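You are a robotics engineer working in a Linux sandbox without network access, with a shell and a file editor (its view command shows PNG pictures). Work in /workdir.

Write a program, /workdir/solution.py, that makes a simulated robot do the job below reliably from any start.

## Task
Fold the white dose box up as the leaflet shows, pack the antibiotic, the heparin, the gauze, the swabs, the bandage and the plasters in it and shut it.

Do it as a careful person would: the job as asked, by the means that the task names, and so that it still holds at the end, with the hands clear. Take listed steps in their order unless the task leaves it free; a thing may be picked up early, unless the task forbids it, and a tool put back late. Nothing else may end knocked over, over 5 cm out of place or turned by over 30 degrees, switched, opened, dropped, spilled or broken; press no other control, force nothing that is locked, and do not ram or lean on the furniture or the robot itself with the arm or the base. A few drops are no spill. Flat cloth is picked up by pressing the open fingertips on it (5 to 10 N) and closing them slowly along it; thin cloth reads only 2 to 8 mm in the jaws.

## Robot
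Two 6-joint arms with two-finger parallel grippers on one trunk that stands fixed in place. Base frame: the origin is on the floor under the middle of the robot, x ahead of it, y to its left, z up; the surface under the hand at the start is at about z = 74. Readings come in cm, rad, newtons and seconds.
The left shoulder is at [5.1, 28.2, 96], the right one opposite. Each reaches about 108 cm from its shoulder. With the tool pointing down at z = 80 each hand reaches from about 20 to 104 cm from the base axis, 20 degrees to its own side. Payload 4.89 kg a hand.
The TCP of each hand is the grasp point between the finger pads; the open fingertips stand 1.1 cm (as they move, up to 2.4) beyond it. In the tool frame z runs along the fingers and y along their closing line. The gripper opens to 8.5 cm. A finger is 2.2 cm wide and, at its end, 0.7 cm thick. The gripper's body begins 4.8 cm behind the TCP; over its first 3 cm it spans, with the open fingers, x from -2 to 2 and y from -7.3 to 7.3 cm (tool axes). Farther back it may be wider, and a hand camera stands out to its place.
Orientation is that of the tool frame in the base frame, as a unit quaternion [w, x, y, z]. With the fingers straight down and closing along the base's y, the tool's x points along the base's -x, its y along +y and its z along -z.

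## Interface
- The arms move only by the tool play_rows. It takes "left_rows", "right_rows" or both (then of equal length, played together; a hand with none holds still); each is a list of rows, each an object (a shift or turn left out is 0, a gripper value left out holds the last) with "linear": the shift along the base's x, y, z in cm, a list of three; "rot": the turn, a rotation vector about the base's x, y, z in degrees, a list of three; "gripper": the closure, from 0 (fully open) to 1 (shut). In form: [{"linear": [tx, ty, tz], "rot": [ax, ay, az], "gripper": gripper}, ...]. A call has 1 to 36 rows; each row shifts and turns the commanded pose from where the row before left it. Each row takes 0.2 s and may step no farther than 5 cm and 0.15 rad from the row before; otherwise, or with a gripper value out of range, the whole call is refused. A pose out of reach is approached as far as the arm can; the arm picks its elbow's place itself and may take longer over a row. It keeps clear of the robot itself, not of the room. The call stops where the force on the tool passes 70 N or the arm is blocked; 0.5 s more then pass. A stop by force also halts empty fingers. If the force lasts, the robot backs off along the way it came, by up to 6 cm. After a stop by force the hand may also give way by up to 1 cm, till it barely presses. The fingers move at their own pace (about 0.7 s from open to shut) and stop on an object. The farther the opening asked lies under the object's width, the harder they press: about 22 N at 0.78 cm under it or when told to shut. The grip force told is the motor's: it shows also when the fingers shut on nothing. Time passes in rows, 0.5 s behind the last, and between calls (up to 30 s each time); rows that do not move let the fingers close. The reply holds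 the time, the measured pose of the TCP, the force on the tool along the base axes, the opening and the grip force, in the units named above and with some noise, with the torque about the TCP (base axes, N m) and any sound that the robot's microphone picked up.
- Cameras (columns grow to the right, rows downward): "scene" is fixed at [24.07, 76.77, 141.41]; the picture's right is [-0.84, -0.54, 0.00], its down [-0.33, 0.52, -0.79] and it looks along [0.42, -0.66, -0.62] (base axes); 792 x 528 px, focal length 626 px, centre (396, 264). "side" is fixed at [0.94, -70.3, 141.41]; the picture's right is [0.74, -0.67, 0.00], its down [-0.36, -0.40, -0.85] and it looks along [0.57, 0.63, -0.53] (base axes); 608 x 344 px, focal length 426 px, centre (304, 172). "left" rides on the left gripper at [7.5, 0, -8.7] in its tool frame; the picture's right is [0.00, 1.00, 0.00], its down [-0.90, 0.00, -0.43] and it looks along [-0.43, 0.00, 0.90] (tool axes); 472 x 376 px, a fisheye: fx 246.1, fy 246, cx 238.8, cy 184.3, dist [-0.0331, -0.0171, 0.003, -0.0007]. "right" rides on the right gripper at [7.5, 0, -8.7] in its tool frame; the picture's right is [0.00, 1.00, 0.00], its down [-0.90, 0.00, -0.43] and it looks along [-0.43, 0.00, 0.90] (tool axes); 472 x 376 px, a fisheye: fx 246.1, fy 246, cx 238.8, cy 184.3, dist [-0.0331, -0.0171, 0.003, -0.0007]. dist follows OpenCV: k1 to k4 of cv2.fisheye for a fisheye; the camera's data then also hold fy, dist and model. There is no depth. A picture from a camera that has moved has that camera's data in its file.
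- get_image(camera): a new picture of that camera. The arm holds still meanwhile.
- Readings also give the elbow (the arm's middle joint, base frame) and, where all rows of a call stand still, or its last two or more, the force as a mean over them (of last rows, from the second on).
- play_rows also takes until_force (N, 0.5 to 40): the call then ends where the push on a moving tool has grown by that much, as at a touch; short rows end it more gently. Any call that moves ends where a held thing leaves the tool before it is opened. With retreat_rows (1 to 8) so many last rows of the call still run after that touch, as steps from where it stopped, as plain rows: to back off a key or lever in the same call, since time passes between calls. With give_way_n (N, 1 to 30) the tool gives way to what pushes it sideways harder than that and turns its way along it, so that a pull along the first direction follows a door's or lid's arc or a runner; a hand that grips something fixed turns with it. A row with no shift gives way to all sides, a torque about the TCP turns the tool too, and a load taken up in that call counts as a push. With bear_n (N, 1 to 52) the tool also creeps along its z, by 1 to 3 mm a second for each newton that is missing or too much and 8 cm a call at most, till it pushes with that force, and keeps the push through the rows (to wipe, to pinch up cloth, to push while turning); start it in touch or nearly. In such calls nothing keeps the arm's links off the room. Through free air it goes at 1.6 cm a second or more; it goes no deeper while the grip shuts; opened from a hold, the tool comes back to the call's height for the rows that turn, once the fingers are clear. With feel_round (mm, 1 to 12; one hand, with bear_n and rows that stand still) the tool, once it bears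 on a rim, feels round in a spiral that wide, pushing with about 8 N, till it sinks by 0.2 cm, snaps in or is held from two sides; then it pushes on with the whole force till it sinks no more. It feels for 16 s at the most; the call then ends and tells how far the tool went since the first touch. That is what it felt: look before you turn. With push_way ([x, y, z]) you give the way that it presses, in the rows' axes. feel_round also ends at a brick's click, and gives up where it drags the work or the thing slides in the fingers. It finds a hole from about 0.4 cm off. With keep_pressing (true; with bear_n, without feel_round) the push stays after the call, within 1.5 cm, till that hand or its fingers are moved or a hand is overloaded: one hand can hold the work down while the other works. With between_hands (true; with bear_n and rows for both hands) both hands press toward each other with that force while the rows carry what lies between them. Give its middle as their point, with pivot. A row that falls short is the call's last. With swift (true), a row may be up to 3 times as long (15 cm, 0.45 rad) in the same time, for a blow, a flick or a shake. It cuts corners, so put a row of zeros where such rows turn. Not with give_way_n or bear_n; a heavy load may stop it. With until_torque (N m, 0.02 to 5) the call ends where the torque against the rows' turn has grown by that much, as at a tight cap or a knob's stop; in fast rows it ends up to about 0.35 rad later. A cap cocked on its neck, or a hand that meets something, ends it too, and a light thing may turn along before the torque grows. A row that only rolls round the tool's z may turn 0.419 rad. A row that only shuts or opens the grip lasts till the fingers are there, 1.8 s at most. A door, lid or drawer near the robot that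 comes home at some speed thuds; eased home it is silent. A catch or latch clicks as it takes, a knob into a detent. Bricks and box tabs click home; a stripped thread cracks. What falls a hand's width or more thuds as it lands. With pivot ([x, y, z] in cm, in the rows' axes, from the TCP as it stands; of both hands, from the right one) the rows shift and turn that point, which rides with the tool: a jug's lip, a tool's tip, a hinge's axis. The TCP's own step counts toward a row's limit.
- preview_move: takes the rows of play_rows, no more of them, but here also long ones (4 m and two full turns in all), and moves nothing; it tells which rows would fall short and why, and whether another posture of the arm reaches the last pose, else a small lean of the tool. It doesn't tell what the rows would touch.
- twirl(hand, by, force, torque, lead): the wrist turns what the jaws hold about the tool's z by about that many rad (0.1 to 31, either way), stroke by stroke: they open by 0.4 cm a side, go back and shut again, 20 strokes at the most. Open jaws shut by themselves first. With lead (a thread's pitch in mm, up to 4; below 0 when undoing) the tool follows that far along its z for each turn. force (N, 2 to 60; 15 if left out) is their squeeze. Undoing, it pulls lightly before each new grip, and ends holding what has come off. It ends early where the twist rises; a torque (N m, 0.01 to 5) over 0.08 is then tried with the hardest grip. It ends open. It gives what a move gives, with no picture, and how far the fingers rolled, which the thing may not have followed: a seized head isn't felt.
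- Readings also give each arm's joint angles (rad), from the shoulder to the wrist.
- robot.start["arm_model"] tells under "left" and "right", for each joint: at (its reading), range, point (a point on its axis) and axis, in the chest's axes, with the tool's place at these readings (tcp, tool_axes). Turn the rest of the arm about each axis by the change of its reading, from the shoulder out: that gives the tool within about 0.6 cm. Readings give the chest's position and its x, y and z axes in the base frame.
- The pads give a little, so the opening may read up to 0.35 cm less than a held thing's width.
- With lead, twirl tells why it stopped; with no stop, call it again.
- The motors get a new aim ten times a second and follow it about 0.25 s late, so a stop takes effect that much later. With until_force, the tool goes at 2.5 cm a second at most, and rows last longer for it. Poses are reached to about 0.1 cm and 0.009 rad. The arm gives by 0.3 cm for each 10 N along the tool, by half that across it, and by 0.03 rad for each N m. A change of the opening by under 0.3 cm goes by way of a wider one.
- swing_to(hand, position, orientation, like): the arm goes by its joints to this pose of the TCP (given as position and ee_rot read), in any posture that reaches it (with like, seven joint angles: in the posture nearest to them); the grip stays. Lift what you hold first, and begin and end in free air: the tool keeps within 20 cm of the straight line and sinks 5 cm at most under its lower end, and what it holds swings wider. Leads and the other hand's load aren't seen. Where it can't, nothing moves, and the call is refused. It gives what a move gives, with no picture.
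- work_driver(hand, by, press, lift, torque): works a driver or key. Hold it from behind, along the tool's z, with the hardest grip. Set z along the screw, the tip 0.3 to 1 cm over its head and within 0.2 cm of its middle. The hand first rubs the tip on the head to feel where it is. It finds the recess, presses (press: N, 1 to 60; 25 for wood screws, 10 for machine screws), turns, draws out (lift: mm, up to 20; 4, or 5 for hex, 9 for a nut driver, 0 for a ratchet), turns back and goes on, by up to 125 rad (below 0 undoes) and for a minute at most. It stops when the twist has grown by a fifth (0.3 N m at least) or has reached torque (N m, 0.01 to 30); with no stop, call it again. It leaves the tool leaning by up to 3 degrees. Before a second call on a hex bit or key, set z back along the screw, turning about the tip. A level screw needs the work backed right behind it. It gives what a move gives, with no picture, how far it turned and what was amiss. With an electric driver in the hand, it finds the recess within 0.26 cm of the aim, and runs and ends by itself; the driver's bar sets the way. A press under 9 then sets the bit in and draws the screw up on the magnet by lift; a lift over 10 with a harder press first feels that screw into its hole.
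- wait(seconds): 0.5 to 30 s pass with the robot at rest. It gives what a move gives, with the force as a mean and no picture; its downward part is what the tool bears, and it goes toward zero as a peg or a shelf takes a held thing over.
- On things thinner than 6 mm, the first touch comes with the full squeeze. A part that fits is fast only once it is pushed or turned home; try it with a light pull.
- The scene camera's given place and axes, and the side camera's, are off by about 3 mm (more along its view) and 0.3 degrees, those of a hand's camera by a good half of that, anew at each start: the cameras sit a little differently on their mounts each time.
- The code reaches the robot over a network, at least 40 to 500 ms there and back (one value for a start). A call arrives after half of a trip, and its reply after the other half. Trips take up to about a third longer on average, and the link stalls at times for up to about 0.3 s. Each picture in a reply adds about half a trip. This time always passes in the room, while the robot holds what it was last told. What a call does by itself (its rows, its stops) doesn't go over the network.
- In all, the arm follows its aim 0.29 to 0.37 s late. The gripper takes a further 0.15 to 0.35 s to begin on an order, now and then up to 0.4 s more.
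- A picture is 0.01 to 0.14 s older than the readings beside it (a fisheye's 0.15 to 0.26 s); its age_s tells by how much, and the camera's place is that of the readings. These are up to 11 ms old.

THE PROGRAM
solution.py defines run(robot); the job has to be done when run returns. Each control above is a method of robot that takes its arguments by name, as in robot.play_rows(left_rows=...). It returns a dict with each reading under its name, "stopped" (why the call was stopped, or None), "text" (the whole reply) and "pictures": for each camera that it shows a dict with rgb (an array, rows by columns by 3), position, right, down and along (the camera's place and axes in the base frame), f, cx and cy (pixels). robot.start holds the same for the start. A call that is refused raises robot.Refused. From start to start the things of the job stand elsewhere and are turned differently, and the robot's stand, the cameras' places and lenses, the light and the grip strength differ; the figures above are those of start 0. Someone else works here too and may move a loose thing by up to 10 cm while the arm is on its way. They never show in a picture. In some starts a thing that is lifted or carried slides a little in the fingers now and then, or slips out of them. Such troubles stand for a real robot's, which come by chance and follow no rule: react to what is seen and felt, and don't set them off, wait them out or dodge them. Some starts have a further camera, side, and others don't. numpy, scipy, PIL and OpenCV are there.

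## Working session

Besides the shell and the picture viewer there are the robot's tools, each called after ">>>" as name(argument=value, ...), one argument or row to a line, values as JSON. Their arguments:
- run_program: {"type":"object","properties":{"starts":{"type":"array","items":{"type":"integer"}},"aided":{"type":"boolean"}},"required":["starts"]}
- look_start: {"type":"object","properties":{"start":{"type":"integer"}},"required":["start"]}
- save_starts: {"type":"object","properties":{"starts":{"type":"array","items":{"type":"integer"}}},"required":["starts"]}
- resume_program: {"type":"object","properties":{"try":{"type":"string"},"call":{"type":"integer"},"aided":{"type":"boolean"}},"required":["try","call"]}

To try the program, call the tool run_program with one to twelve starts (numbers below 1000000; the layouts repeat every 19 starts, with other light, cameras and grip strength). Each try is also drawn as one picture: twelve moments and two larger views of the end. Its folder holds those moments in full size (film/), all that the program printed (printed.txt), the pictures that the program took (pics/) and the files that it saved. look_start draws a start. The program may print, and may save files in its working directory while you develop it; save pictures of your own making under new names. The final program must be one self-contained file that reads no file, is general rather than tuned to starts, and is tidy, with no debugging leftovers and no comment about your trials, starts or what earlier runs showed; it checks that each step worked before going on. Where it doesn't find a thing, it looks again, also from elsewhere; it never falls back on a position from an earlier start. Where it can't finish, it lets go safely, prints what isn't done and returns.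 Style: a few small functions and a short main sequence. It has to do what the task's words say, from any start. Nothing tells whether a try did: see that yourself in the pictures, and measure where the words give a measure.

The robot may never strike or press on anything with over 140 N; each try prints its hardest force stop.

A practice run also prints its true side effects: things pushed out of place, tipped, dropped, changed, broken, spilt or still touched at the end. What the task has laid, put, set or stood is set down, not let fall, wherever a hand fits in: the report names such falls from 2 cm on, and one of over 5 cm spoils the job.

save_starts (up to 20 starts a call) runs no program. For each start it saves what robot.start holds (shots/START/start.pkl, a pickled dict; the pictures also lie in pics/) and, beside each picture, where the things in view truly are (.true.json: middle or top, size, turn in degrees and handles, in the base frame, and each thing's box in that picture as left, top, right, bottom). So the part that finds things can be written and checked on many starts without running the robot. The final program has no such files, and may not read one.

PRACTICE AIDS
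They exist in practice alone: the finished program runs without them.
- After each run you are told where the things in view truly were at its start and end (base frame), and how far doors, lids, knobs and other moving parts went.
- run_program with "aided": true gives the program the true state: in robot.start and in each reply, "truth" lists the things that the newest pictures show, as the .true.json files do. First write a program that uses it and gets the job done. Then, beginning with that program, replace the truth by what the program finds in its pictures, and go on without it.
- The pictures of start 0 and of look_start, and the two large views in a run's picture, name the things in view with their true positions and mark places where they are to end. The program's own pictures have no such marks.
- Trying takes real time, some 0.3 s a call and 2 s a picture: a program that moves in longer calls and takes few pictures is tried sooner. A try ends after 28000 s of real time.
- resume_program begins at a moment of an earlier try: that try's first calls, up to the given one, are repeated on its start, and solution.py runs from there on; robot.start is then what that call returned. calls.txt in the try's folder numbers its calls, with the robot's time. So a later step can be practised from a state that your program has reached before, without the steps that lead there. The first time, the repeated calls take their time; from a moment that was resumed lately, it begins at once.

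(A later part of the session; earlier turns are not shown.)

View /workdir/v/a.png

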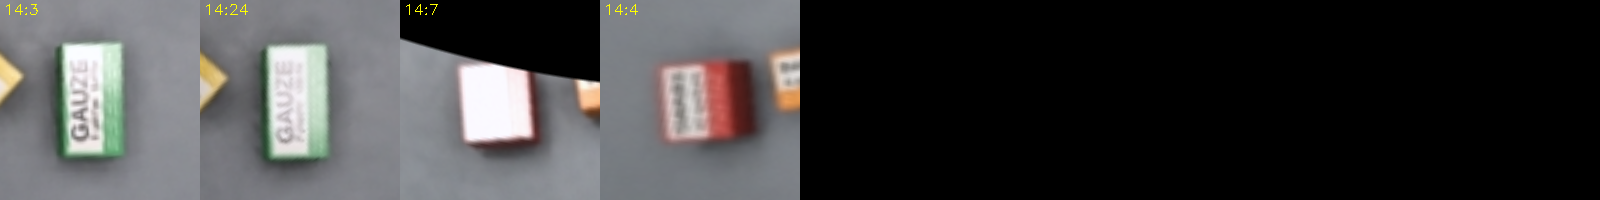

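```bash
cd /workdir && ls && wc -l src/*.py && cat src/a_head.py src/b_see.py
```

```text
L.sh
__pycache__
build.sh
dev.py
exp.py
k2.py
k3.py
k4.py
k5.py
k6.py
kin.py
last.sh
lib.py
maps.py
mock.py
mont.py
pics
prog.py
runs
shots
solution.py
src
start0
steps.py
sub.py
t1.py
t2.py
t3.py
t4.py
v
vw.py
  111 src/a_head.py
  180 src/b_see.py
  130 src/c_bot.py
  264 src/d_room.py
  274 src/e_fold.py
  108 src/f_pack.py
   81 src/z_dev.py
 1148 total
"""Fold the white dose box, pack the six packs in it and shut it.

Lengths are in cm, angles in degrees. The box frame has its origin under the middle of the
box's floor; U points along the front wall, away from the robot, V to the front wall.
"""
import cv2
import numpy as np
from scipy.spatial.transform import Rotation as Rot

TABLE = 74.0
CARD = 0.3
TIP = 2.4                       # from the TCP to the end of the shut fingers
PAD = (1.1, 0.7)                # half width and half thickness of the shut fingers' end
JAWS = 8.5
EYE = (7.5, 11.1)               # the hand camera: beside the fingers, above their end
HANDS = {'left': 1, 'right': -1}
U, V, UP = np.eye(3)
DOWN = Rot.from_quat([0, 1, 0, 0])

# Half of the flat blank's outline (u > 0), panel by panel, from the front to the lid's flap.
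FRONT_EDGE = [(0, 20.85), (4.3, 20.85), (4.6, 21.15), (7.7, 21.15), (8.0, 20.85), (10.6, 20.85), (10.9, 15.65)]
SIDE_EDGE = [(11.6, 15.3), (15.3, 15.3), (16.4, 13.4), (16.5, 0), (16.4, -13.4), (15.3, -15.3), (11.6, -15.3)]
WING_EDGE = [(10.75, -15.65), (11.95, -16.0), (13.15, -17.2), (15.3, -20.4), (15.3, -31.0), (10.75, -32.7)]
FLAP_EDGE = [(10.3, -33.25), (9.1, -38.0), (0, -38.0)]
RIM_EDGE = [(0, 9.8), (11.3, 9.8), (11.3, -9.0)]
# Half of the room that the blank and the fingers need on the table.
WORK_EDGE = [(0, 26), (4, 26), (12.5, 22.5), (21, 16), (21, -16), (19.5, -30), (11, -39.5), (4, -42), (0, -42)]

# name: hue range, size, place in the box (u, v, direction of the long side)
PACKS = {
    'antibiotic': ((39, 70), (7.0, 3.6, 2.2), (1.0, 4.0, 90)),
    'heparin': ((195, 232), (8.0, 3.2, 2.0), (1.0, -4.2, 90)),
    'gauze': ((105, 158), (8.0, 4.2, 2.0), (-5.6, 3.3, 0)),
    'swabs': ((-20, 12), (5.4, 4.8, 2.2), (6.6, 3.3, 0)),
    'bandage': ((14, 38), (6.0, 4.0, 2.4), (6.6, -3.7, 0)),
    'plasters': ((240, 285), (7.5, 4.5, 1.8), (-5.6, -3.7, 0)),
}


class Failed(Exception):
    """A step that did not work and that the program cannot mend."""


# ---------------------------------------------------------------- geometry

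def vec(*values):
    return np.array(values, float)


def cs(angle):
    return np.cos(np.radians(angle)), np.sin(np.radians(angle))


def rx(angle):
    return Rot.from_euler('x', angle, degrees=True)


def ry(angle):
    return Rot.from_euler('y', angle, degrees=True)


def rz(angle):
    return Rot.from_euler('z', angle, degrees=True)


def wrap(angle, period=180):
    return (angle + period / 2) % period - period / 2


class Frame:
    """A place and a turn on the table."""

    def __init__(self, x=0.0, y=0.0, yaw=0.0):
        self.x, self.y, self.yaw = float(x), float(y), float(yaw)
        self.origin, self.turn = vec(x, y, TABLE), rz(yaw)

    def to_base(self, points):
        return np.asarray(points, float) @ self.turn.as_matrix().T + self.origin

    def to_local(self, points):
        return (np.asarray(points, float) - self.origin) @ self.turn.as_matrix()

    def moved(self, u, v, turn=0.0):
        return Frame(*self.to_base((u, v, 0))[:2], self.yaw + turn)


def mirrored(half):
    return np.array([(u, v, 0) for u, v in half] + [(-u, v, 0) for u, v in half[::-1]])


def edge_marks(*chains, z=CARD):
    """Points along half outlines and their mirror images, with their outward normals."""
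    marks = []
    for chain in chains:
        for a, b in zip(chain, chain[1:]):
            a, b = vec(*a, z), vec(*b, z)
            length = np.linalg.norm(b - a)
            normal = np.cross(UP, b - a) / length
            for share in (np.arange(int(length / 0.8)) + 0.5) / max(1, int(length / 0.8)):
                marks += [((a + (b - a) * share) * flip, normal * flip) for flip in ((1, 1, 1), (-1, 1, 1))]
    return np.array(marks)


BLANK = mirrored(FRONT_EDGE + SIDE_EDGE + WING_EDGE + FLAP_EDGE)
WORK = mirrored(WORK_EDGE)
FLAT_MARKS = edge_marks(FRONT_EDGE, SIDE_EDGE, WING_EDGE, FLAP_EDGE)
END_MARKS = edge_marks(FRONT_EDGE, WING_EDGE, FLAP_EDGE)
LID_MARKS = edge_marks(WING_EDGE, FLAP_EDGE)
RIM_MARKS = edge_marks(RIM_EDGE, z=5.55)


# ---------------------------------------------------------------- seeing

class View:
    """One picture of a hand camera, with the colour cast and the mount's error taken out."""

    def __init__(self, hand, picture, gains=None, mount=np.zeros(6)):
        self.hand, self.cam = hand, picture
        axes = np.array([picture[axis] for axis in ('right', 'down', 'along')], float)
        self.eye = np.asarray(picture['position'], float) + mount[:3] @ axes
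        self.axes = Rot.from_rotvec(mount[3:] @ axes).apply(axes)
        rgb = np.asarray(picture['rgb'], np.float32)
        level = rgb.mean(axis=2)
        lit = level > 0.6 * np.percentile(level, 70)
        self.gains = np.median(level[lit, None] / (rgb[lit] + 1), axis=0) if gains is None else gains
        self.rgb = (rgb * self.gains).astype(np.float32)

    def colours(self, points):
        """The colours seen at a grid of points; black outside the picture."""
        cam = self.cam
        x, y, z = np.moveaxis((points - self.eye) @ self.axes.T, -1, 0)
        r = np.hypot(x, y) + 1e-9
        angle = np.arctan2(r, z)
        if cam.get('model') == 'fisheye':
            spread = angle * np.polyval([*cam['dist'][::-1], 1], angle ** 2)
        else:
            spread = np.tan(np.minimum(angle, 1.5))
        spread = np.where(angle < 0.98, spread, 50) / r
        col, row = cam['cx'] + cam['f'] * spread * x, cam['cy'] + cam.get('fy', cam['f']) * spread * y
        return cv2.remap(self.rgb, col.astype(np.float32), row.astype(np.float32), cv2.INTER_LINEAR)

    def levels(self, points):
        return self.colours(points).mean(axis=-1)


class Grid:
    """Square cells over a part of the table; rows run along x and columns along y."""

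    def __init__(self, x0, x1, y0, y1, cell):
        self.cell, self.corner = cell, vec(x0, y0)
        self.x, self.y = np.meshgrid(np.arange(x0, x1, cell), np.arange(y0, y1, cell), indexing='ij')

    @classmethod
    def around(cls, place, radius, cell):
        return cls(place.x - radius, place.x + radius, place.y - radius, place.y + radius, cell)

    def points(self, height):
        return np.stack([self.x, self.y, np.full_like(self.x, TABLE + height)], axis=-1)

    def index(self, points):
        cells = np.round((np.asarray(points)[..., :2] - self.corner) / self.cell).astype(int)
        return tuple(np.moveaxis(np.clip(cells, 0, np.array(self.x.shape) - 1), -1, 0))

    def fill(self, polygon):
        mask = np.zeros(self.x.shape, np.uint8)
        cells = (np.asarray(polygon)[:, :2] - self.corner)[:, ::-1] / self.cell
        cv2.fillPoly(mask, [np.round(cells * 16).astype(np.int32)], 1, shift=4)
        return mask > 0

    def distance(self, mask):
        return cv2.distanceTransform((~mask).astype(np.uint8), cv2.DIST_L2, 5) * self.cell


ROOM = Grid(25, 120, -80, 80, 0.5)


def whiteness(view, grid, height=CARD):
    """A map: 1 where card is seen, -1 where the darker table is, 0 where the robot hides it."""
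    level = view.levels(grid.points(height))
    if not level.any():
        return level
    shown = level > 0.4 * np.percentile(level[level > 0], 90)
    split = cv2.threshold(np.clip(level[shown], 0, 255).astype(np.uint8), 0, 1, cv2.THRESH_OTSU)[0]
    return np.where(shown, np.where(level > split, 1, -1), 0).astype(np.float32)


def search_frame(views, marks):
    """The rough frame in which the marks have card on their inside and table on their outside."""
    white = np.clip(sum(whiteness(view, ROOM, marks[0, 0, 2]) for view in views), -1, 1)
    white = cv2.copyMakeBorder(white, 90, 89, 90, 89, cv2.BORDER_CONSTANT, value=0)
    window, best = Grid(-45, 45, -45, 45, ROOM.cell), (-np.inf, None)
    for yaw in range(-60, 61, 2):
        template = np.zeros(window.x.shape, np.float32)
        for out in (-2, -1.25, -0.5, 0.5, 1.25, 2):
            points = Frame(0, 0, yaw).to_base(marks[:, 0] + out * marks[:, 1])
            np.add.at(template, window.index(points), -np.sign(out))
        _, score, _, (col, row) = cv2.minMaxLoc(cv2.matchTemplate(white, template, cv2.TM_CCORR))
        if score > best[0]:
            best = (score, Frame(ROOM.x[row, col], ROOM.y[row, col], yaw))
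    return best[1]


def edge_offsets(view, frame, marks, reach):
    """How far outside each mark the picture steps from card to table; NaN where it does not."""
    steps = np.arange(-reach - 0.4, reach + 0.41, 0.05)
    points = marks[:, None, 0] + steps[None, :, None] * marks[:, None, 1]
    level = cv2.GaussianBlur(view.levels(frame.to_base(points)), (7, 1), 1.2) + 1
    rows, at = np.arange(len(marks)), (level[:, 6:-10] / level[:, 10:-6]).argmax(axis=1)
    contrast = level[rows, at + 16] / level[rows, at]
    return np.where((contrast > 0.36) & (contrast < 0.86), steps[at + 8], np.nan)


def robust_solve(slope, offset, prior, reach):
    """Least squares that gives up, little by little, on the offsets that do not agree."""
    seen, step = np.isfinite(offset), np.zeros(slope.shape[1])
    slope, offset = slope[seen], offset[seen]
    for width in np.geomspace(reach, 0.12, 8):
        weighted = slope.T * (1 + ((offset - slope @ step) / width) ** 2) ** -2
        step = np.linalg.solve(weighted @ slope + np.diag(prior), weighted @ offset)
    return step


def frame_slope(marks):
    return np.c_[marks[:, 1, :2], np.cross(marks[:, 0], marks[:, 1])[:, 2]]


def fit_frame(views, frame, marks):
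    """Move the frame till the marks lie on the pictures' edges. Returns it and the share that do."""
    slope = np.tile(frame_slope(marks), (len(views), 1))
    for reach in (2, 2, 1, 0.6, 0.5):
        offset = np.concatenate([edge_offsets(view, frame, marks, reach) for view in views])
        step = robust_solve(slope, offset, (0.2, 0.2, 40), reach)
        frame = frame.moved(step[0], step[1], np.degrees(step[2]))
    agree = np.abs(offset - slope @ step) < 0.25
    return frame, agree.reshape(len(views), -1).any(axis=0).mean()


def fit_mounts(views, frame):
    """The shift and turn of each camera on its mount, from views of the flat blank from several sides."""
    points, normals = frame.to_base(FLAT_MARKS[:, 0]), frame.turn.apply(FLAT_MARKS[:, 1])
    slopes = []
    for view in views:
        ray = points - view.eye
        shift = normals - UP * ((normals * ray).sum(axis=1) / ray[:, 2])[:, None]
        own = -np.c_[shift @ view.axes.T, np.cross(ray, shift) @ view.axes.T]
        slopes.append(np.hstack([frame_slope(FLAT_MARKS), np.ones((len(ray), 1))]
                                + [own * (hand == view.hand) for hand in HANDS]))
    offset = np.concatenate([edge_offsets(view, frame, FLAT_MARKS, 0.7) for view in views])
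    step = robust_solve(np.vstack(slopes), offset, [0.2, 0.2, 40, 1] + ([3] * 3 + [1e4] * 3) * 2, 0.7)
    return dict(zip(HANDS, step[4:].reshape(2, 6)))


def pack_colours(view, grid, name):
    """Maps at the height of the pack's top: where its colour is seen, and where a white label is."""
    (low, high), size, _ = PACKS[name]
    hue, saturation, value = np.moveaxis(cv2.cvtColor(view.colours(grid.points(size[2])), cv2.COLOR_RGB2HSV), 2, 0)
    coloured = ((hue - low) % 360 < high - low) & (saturation > 0.3) & (value > 45)
    coloured = cv2.medianBlur(coloured.astype(np.uint8), 3)
    return coloured > 0, (saturation < 0.2) & (value > 90)


def pack_in(views, grid, name, slack):
    """The frame (U along the long side) of the patch of the pack's colour that is most like its size."""
    size, best = vec(*PACKS[name][1][:2]), (slack, None)
    for view in views:
        coloured, label = pack_colours(view, grid, name)
        count, patches = cv2.connectedComponents((grid.distance(coloured) < 1.5).astype(np.uint8))
        for patch in (coloured & (patches == index) for index in range(1, count)):
            if not 3 < patch.sum() * grid.cell ** 2 < 70:
                continue
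            points = np.c_[grid.x[patch], grid.y[patch]].astype(np.float32)
            centre, sides, yaw = cv2.minAreaRect(points)
            if sides[0] < sides[1]:
                sides, yaw = sides[::-1], yaw + 90
            labelled = label[grid.fill(cv2.convexHull(points)[:, 0])].mean() > 0.08
            misfit = np.abs(sides - size).max() + (0 if labelled else slack / 2)
            if misfit < best[0]:
                best = (misfit, Frame(*centre, wrap(yaw)))
    return best[1]


def bare_table(views):
    """The cells of the room that some picture shows as neither white nor coloured nor hidden."""
    bare = np.zeros(ROOM.x.shape, bool)
    for view in views:
        saturation = cv2.cvtColor(view.colours(ROOM.points(0)), cv2.COLOR_RGB2HSV)[..., 1]
        plain = (whiteness(view, ROOM, 0) < 0) & (saturation < 0.25)
        bare |= cv2.morphologyEx(plain.astype(np.uint8), cv2.MORPH_OPEN, np.ones((5, 5))) > 0
    return bare
```

```bash
cd /workdir && cat src/c_bot.py src/d_room.py
```

```text
# ---------------------------------------------------------------- moving

UPRIGHT = Rot.identity()


def closure(opening):
    return float(np.clip(1 - opening / JAWS, 0, 1))


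class Bot:
    """The two hands. A pose is the place of the shut fingers' end and their turn from straight down."""

    def __init__(self, robot):
        self.robot, self.state = robot, robot.start
        self.box, self.packs, self.packed = Frame(), {}, []
        self.aim, self.gains, self.mounts = {}, {}, {hand: np.zeros(6) for hand in HANDS}
        self.sounds = ''
        for hand in HANDS:
            self.sync(hand)

    def call(self, control, **arguments):
        self.state = getattr(self.robot, control)(**arguments)
        self.sounds += ''.join(line for line in self.state['text'].splitlines() if line.startswith('heard'))

    def sync(self, hand, give=0.0):
        """Take the measured pose for the commanded one; give is the arm's yield in cm per newton."""
        w, x, y, z = self.state[hand + '_ee_rot']
        place = vec(*self.state[hand + '_position']) - give * vec(*self.state[hand + '_force'])
        self.aim[hand] = (place, Rot.from_quat([x, y, z, w]))

    def tip(self, hand):
        w, x, y, z = self.state[hand + '_ee_rot']
        return self.box.to_local(self.state[hand + '_position'] + Rot.from_quat([x, y, z, w]).apply(UP * TIP))

    def turn(self, hand):
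        return self.box.turn.inv() * self.aim[hand][1] * DOWN.inv()

    def force(self, hand):
        return self.box.turn.inv().apply(self.state[hand + '_force'])

    def opening(self, hand):
        return self.state[hand + '_opening']

    def path(self, hand, poses, step, frame):
        """The TCP's poses, one for each row, that take the fingers' end straight from pose to pose."""
        rows = [self.aim[hand]]
        for point, turn in poses:
            place, start = rows[-1]
            tip, goal = place + start.apply(UP * TIP), frame.to_base(point)
            swing = (frame.turn * turn * DOWN * start.inv()).as_rotvec()
            count = int(max(1, np.ceil(np.linalg.norm(goal - tip) / step), np.ceil(np.linalg.norm(swing) / 0.14)))
            for share in np.arange(1, count + 1) / count:
                now = Rot.from_rotvec(swing * share) * start
                rows.append((tip + (goal - tip) * share - now.apply(UP * TIP), now))
        return rows[1:]

    def row(self, hand, place, turn, grip):
        row = {'linear': (place - self.aim[hand][0]).tolist(),
               'rot': (turn * self.aim[hand][1].inv()).as_rotvec(degrees=True).tolist()}
        self.aim[hand] = (place, turn)
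        return row if grip is None else {**row, 'gripper': float(grip)}

    def move_hands(self, poses, grip=None, step=4.0, frame=None, **options):
        """Move the hands through their poses, with one closure or one for each row. True if stopped."""
        paths = {hand: self.path(hand, poses[hand], step, frame or self.box) for hand in poses}
        count, grips = max(map(len, paths.values())), np.atleast_1d(grip)
        for first in range(0, count, 36):
            rows = {hand + '_rows': [self.row(hand, *path[min(k, len(path) - 1)], grips[min(k, len(grips) - 1)])
                                     for k in range(first, min(count, first + 36))] for hand, path in paths.items()}
            self.call('play_rows', **rows, **options)
            if self.state['stopped'] or 'out of reach' in self.state['text']:
                for hand in paths:
                    self.sync(hand)
                return True
        return False

    def move(self, hand, poses, grip=None, step=4.0, frame=None, **options):
        return self.move_hands({hand: poses}, grip, step, frame, **options)

    def bear(self, hand, force, way, rows, shift=np.zeros(3), **options):
        """Creep along a way till the hand pushes with that force. Later rows go on from where it got."""
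        row = {'linear': self.box.turn.apply(shift / rows).tolist()}
        self.call('play_rows', **{hand + '_rows': [row] * rows}, bear_n=force,
                  push_way=self.box.turn.apply(way).tolist(), **options)

    def hold_down(self, hand, force):
        self.bear(hand, force, -UP, 8, keep_pressing=True)
        self.sync(hand)

    def rise(self, hand, height, **options):
        tip, turn = self.tip(hand), self.turn(hand)
        if tip[2] < height:
            self.move(hand, [(tip + UP * min(2.5, height - tip[2]), turn), (vec(*tip[:2], height), turn)], **options)
            self.sync(hand)

    def wait(self, seconds):
        self.call('wait', seconds=seconds)

    def view(self, hand):
        picture = self.robot.get_image(camera=hand)['pictures'][hand]
        view = View(hand, picture, self.gains.get(hand), self.mounts[hand])
        self.gains[hand] = view.gains
        return view

    def look(self, eyes, frame=None, grip=1):
        """Pictures with each hand's camera at (u, v, height) and the hand turned by the fourth value."""
        poses = {hand: [(vec(u, v, height) + rz(turn).apply((EYE[0], 0, -EYE[1])), rz(turn))] * 3
                 for hand, (u, v, height, turn) in eyes.items()}
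        self.move_hands(poses, grip, frame=frame)
        return [self.view(hand) for hand in eyes]

    def park(self, hand):
        self.rise(hand, 22)
        self.move(hand, [(vec(-4, 40 * HANDS[hand] - 8, 24), UPRIGHT)], grip=1)


def locate(bot, hand, marks, v, height=30):
    """Find the box anew by the marks, looking down on it, and from elsewhere if that fails."""
    bot.rise(hand, 12)
    for u, higher, turn in ((0, 0, 0), (-4, 4, -40 * HANDS[hand]), (-6, 10, 0)):
        views = bot.look({hand: (u, v, height + higher, turn)})
        box, share = fit_frame(views, bot.box, marks)
        if share < 0.45:
            box, share = fit_frame(views, search_frame(views, marks), marks)
        if share >= 0.45:
            bot.box = box
            return views[0]
    raise Failed('the box is not to be seen')


# ---------------------------------------------------------------- handling the packs

def hand_for(place):
    return 'left' if place.y > 0 else 'right'


def reach_of(hand, x, y):
    """The distance from the middle of the arm's range."""
    return np.hypot(x - 5, y - 40 * HANDS[hand])


def survey(bot, hands=HANDS, further=0):
    """Pictures of the table from two places for each hand; further shifts and turns them."""
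    for hand in hands:
        bot.rise(hand, 21)
    return [view for x, y in ((52, 20), (68 - 6 * further, 42 + 5 * further))
            for view in bot.look({hand: (x + 4 * further, y * HANDS[hand], 43, 25 * further * HANDS[hand])
                                  for hand in hands}, Frame())]


def find_packs(bot, names, views=()):
    """Note roughly where these packs lie, looking again from other places for those not seen."""
    for further in (0, 1, -1, 2):
        views = survey(bot, further=further) if further or not views else views
        found = {name: pack_in(views, Grid(30, 115, -75, 75, 0.25), name, 3.5) for name in names}
        bot.packs.update({name: place for name, place in found.items() if place})
        names = [name for name in names if not found[name]]
        if not names:
            return
    raise Failed('not to be seen: ' + ', '.join(names))


def sight_pack(bot, name):
    """Bring a camera right over the pack to see just how it lies. Returns the hand."""
    for _ in range(5):
        place = bot.packs[name]
        hand = hand_for(place)
        turn = 70 * HANDS[hand]
        bot.rise(hand, 21)
        bot.move(hand, [(vec(min(place.x, bot.box.x + 8), place.y, 22), rz(turn / 2))], frame=Frame())
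        views = bot.look({hand: (min(place.x, 87), place.y, 32, turn)}, Frame())
        seen = pack_in(views, Grid.around(place, 18, 0.1), name, 3.5)
        if not seen:
            find_packs(bot, [name])
            continue
        bot.packs[name] = seen
        if np.hypot(seen.x - place.x, seen.y - place.y) < 2.5:
            return hand
    raise Failed(f'the {name} cannot be made out')


def pick(bot, name):
    """Grip the pack across its width and lift it a little. Returns the hand that holds it."""
    width = PACKS[name][1][1]
    for _ in range(4):
        hand = sight_pack(bot, name)
        place = bot.packs[name]
        bot.move(hand, [(UP * 14, UPRIGHT), (UP * 3.2, UPRIGHT)], closure(width + 1.8), frame=place)
        if not bot.move(hand, [(UP * 0.15, UPRIGHT)], frame=place, until_force=8):
            bot.move(hand, [(UP * 0.15, UPRIGHT)] * 2, 1, frame=place)
            bot.move(hand, [(UP * 3.5, UPRIGHT)], step=1.5, frame=place)
            if holds(bot, hand, name):
                return hand
            bot.move(hand, [(UP * 0.5, UPRIGHT)], frame=place, until_force=4)
        release(bot, hand, width + 1.8)
    raise Failed(f'the {name} cannot be gripped')


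def holds(bot, hand, name):
    return abs(bot.opening(hand) - PACKS[name][1][1] + 0.15) < 0.9


def release(bot, hand, opening):
    bot.move(hand, [(bot.tip(hand), bot.turn(hand))] * 2, closure(opening))
    bot.rise(hand, 19)


def set_down(bot, hand, name, place, floor):
    """Lower the held pack till it bears and let go. False if it was lost or met no floor there."""
    bot.move(hand, [(UP * (floor + 3.2), UPRIGHT)], frame=place)
    touched = holds(bot, hand, name) and bot.move(hand, [(UP * (floor - 0.6), UPRIGHT)], step=0.4, frame=place, until_force=4)
    if not touched or not holds(bot, hand, name):
        return False
    release(bot, hand, bot.opening(hand) + 1.1)
    bot.packs[name] = place
    return True


def footprint(name, place):
    length, width, _ = PACKS[name][1]
    return ROOM.fill(place.to_base([(a * length / 2, b * width / 2, 0) for a, b in ((1, 1), (1, -1), (-1, -1), (-1, 1))]))


def carry(bot, name, spot):
    """Carry a pack low over the table to a free spot."""
    for _ in range(3):
        hand = pick(bot, name)
        start = bot.packs[name]
        if set_down(bot, hand, name, Frame(spot.x, spot.y, start.yaw), 0):
            return
        if holds(bot, hand, name):
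            bot.rise(hand, 3.5)
            set_down(bot, hand, name, start, 0)
            break
        bot.rise(hand, 19)
    raise Failed(f'the {name} cannot be moved out of the way')


def slide(bot, name, spot):
    """Draw a pack that is too far off or too near the leaflet to a spot, with a fingertip on its top."""
    hand = sight_pack(bot, name)
    start, top = bot.packs[name], PACKS[name][1][2]
    lean = rx(-15 * HANDS[hand]) * ry(-25)
    begin, end = (vec(place.x, place.y, top) - lowest_corner(lean) for place in (start, spot))
    bot.move(hand, [(begin + lean.apply(UP * 14), lean), (begin + UP * 1.2, lean)], 1, frame=Frame())
    if bot.move(hand, [(begin - UP * 0.5, lean)], frame=Frame(), until_force=3):
        bot.move(hand, [(begin - UP * 0.25, lean), (end - UP * 0.25, lean)], step=1.0, frame=Frame())
        bot.packs[name] = Frame(spot.x, spot.y, start.yaw)
    tip = bot.tip(hand)
    bot.move(hand, [(tip + bot.turn(hand).apply(UP * 16), bot.turn(hand))])


# ---------------------------------------------------------------- making room

def obstacles(bot, views):
    """The cells taken by the leaflet and whatever else is neither table, blank nor pack."""
    known = ROOM.distance(ROOM.fill(bot.box.to_base(BLANK))) < 1.2
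    for name, place in bot.packs.items():
        known |= ROOM.distance(footprint(name, place)) < 2
    beyond = bot.box.to_local(ROOM.points(0))[..., 0] > 5
    taken = ~bare_table(views) & ~known & (beyond | (np.abs(ROOM.y) > 40))
    return cv2.morphologyEx(taken.astype(np.uint8), cv2.MORPH_OPEN, np.ones((5, 5))) > 0


def between(start, end, share):
    return Frame(*(a + (b - a) * share for a, b in ((start.x, end.x), (start.y, end.y), (start.yaw, end.yaw))))


def needed_room(start, end):
    """The cells that the blank sweeps on its way, and those that the folding takes at its end."""
    swept = np.any([ROOM.fill(between(start, end, share).to_base(BLANK)) for share in np.linspace(0, 1, 8)], axis=0)
    return (ROOM.distance(swept) < 1) | ROOM.fill(end.to_base(WORK))


def in_the_way(bot, room):
    return [name for name, place in bot.packs.items() if (footprint(name, place) & room).any()]


def suits(place, taken, margin):
    """Whether both hands reach all of the box at this place, clear of the leaflet."""
    place = place.moved(margin, 0)
    return (reach_of('left', *place.to_base((18.3, 1, 0))[:2]) < 90.3
            and reach_of('right', *place.to_base((7.5, 3.3, 0))[:2]) < 88
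            and not (ROOM.fill(place.to_base(WORK)) & taken).any())


def work_place(bot, taken):
    """Where to fold: square to the robot, near where the blank lies, with few packs in the way."""
    box = bot.box
    if abs(box.yaw) < 2 and -1 < box.y < 13 and suits(box, taken, 0):
        return box
    middle, options = box.moved(0, -8), []
    for y in range(0, 13, 2):
        place = next((Frame(x, y) for x in np.arange(middle.x, 48, -0.5) if suits(Frame(x, y), taken, 1)), None)
        if place:
            cost = 8 * len(in_the_way(bot, needed_room(box, place))) + 4 * (middle.x - place.x) + abs(y - 8 - middle.y) / 2
            options.append((cost, y, place))
    if not options:
        raise Failed('there is no room to fold in')
    return min(options)[2]


def free_spot(bot, name, room, taken, sliding):
    """The nearest spot where a pack is out of the way and easy to grip; if it slides, by a clear path."""
    start, hand = bot.packs[name], hand_for(bot.packs[name])
    others = ROOM.distance(np.any([footprint(other, bot.packs[other]) for other in bot.packs if other != name], axis=0))
    fixed = ROOM.distance(taken)
    on_table = [*bot.packs.values(), bot.box.moved(-6, 0)]
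    good = ((ROOM.distance(room) > 5.5) & (others > 6.5) & (fixed > 12) & (reach_of(hand, ROOM.x, ROOM.y) < 84)
            & (ROOM.x >= min(place.x for place in on_table)) & (ROOM.y * HANDS[hand] > 0))
    outermost = max(place.y * HANDS[hand] for place in on_table)
    cost = np.hypot(ROOM.x - start.x, ROOM.y - start.y) + 2 * np.maximum(0, ROOM.y * HANDS[hand] - outermost)
    blocked = np.minimum(np.minimum(others, fixed), ROOM.distance(ROOM.fill(bot.box.to_base(BLANK))))
    for x, y in np.c_[ROOM.x[good], ROOM.y[good]][np.argsort(cost[good])]:
        way = blocked[ROOM.index(np.linspace((start.x, start.y), (x, y), 20))]
        if not sliding or way.min() >= min(5, way[0] - 0.3):
            return Frame(x, y, start.yaw)
    return None


def is_awkward(name, place, taken):
    return reach_of(hand_for(place), place.x, place.y) > 88 or ROOM.distance(taken)[ROOM.index(place.origin)] < 10.5


def clear_packs(bot, room, taken):
    """Move the packs that lie in the way or cannot be gripped where they are. True if any was moved."""
    todo = [name for name, place in bot.packs.items() if is_awkward(name, place, taken) or name in in_the_way(bot, room)]
    for name in sorted(todo, key=lambda name: bot.packs[name].x):
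        sliding = is_awkward(name, bot.packs[name], taken)
        spot = free_spot(bot, name, room, taken, sliding)
        if sliding and not spot:
            spot = free_spot(bot, name, ROOM.fill(bot.box.to_base(BLANK)), taken, sliding)
        if not spot:
            raise Failed(f'there is no free spot for the {name}')
        (slide if sliding else carry)(bot, name, spot)
    return bool(todo)


def drag_blank(bot, goal):
    """Press on the blank with a fingertip of each hand and slide it to the goal."""
    start = bot.box
    holds_at = {'left': (vec(3, 9, 0), rx(-10)), 'right': (vec(3, -24, 0), rx(10))}

    def poses(shares, height):
        return {hand: [(between(start, goal, share).to_base(point) - UP * (TABLE - height) - lowest_corner(lean), lean)
                       for share in shares] for hand, (point, lean) in holds_at.items()}

    travel = np.linalg.norm(goal.to_base(BLANK) - start.to_base(BLANK), axis=1).max()
    for height in (14, 1.5):
        bot.move_hands(poses([0], height), 1, frame=Frame())
    bot.move_hands(poses([0], CARD - 0.45), step=0.5, frame=Frame())
    bot.move_hands(poses(np.linspace(0, 1, int(travel) + 3), CARD - 0.45), frame=Frame())
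    bot.box = goal
    bot.move_hands(poses([1], 3), frame=Frame())
    bot.move_hands(poses([1], 24), frame=Frame())


def find_blank(bot):
    for further in (0, 1, -1):
        views = survey(bot, further=further)
        box, share = fit_frame(views, search_frame(views, FLAT_MARKS), FLAT_MARKS)
        if share > 0.6:
            bot.box = box
            return views
    raise Failed('the flat box is not to be seen')


def calibrate(bot):
    """Learn how the cameras sit on the hands from pictures of the blank with the hands turned."""
    views = [view for height, turn in ((38, -80), (30, 0), (38, 80))
             for view in bot.look({'left': (-3, 9, height, turn), 'right': (-3, -25, height, turn)})]
    box, share = fit_frame(views, bot.box, FLAT_MARKS)
    if share > 0.6:
        for hand, change in fit_mounts(views, box).items():
            bot.mounts[hand] = bot.mounts[hand] + change


def make_room(bot):
    """Lay the blank square to the robot, with room round it and all packs easy to grip."""
    find_blank(bot)
    calibrate(bot)
    for _ in range(7):
        views = find_blank(bot)
        find_packs(bot, list(PACKS), views)
        taken = obstacles(bot, views)
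        goal = work_place(bot, taken)
        if clear_packs(bot, needed_room(bot.box, goal), taken):
            continue
        if goal is bot.box:
            return
        drag_blank(bot, goal)
    raise Failed('the blank does not come to lie clear')
```

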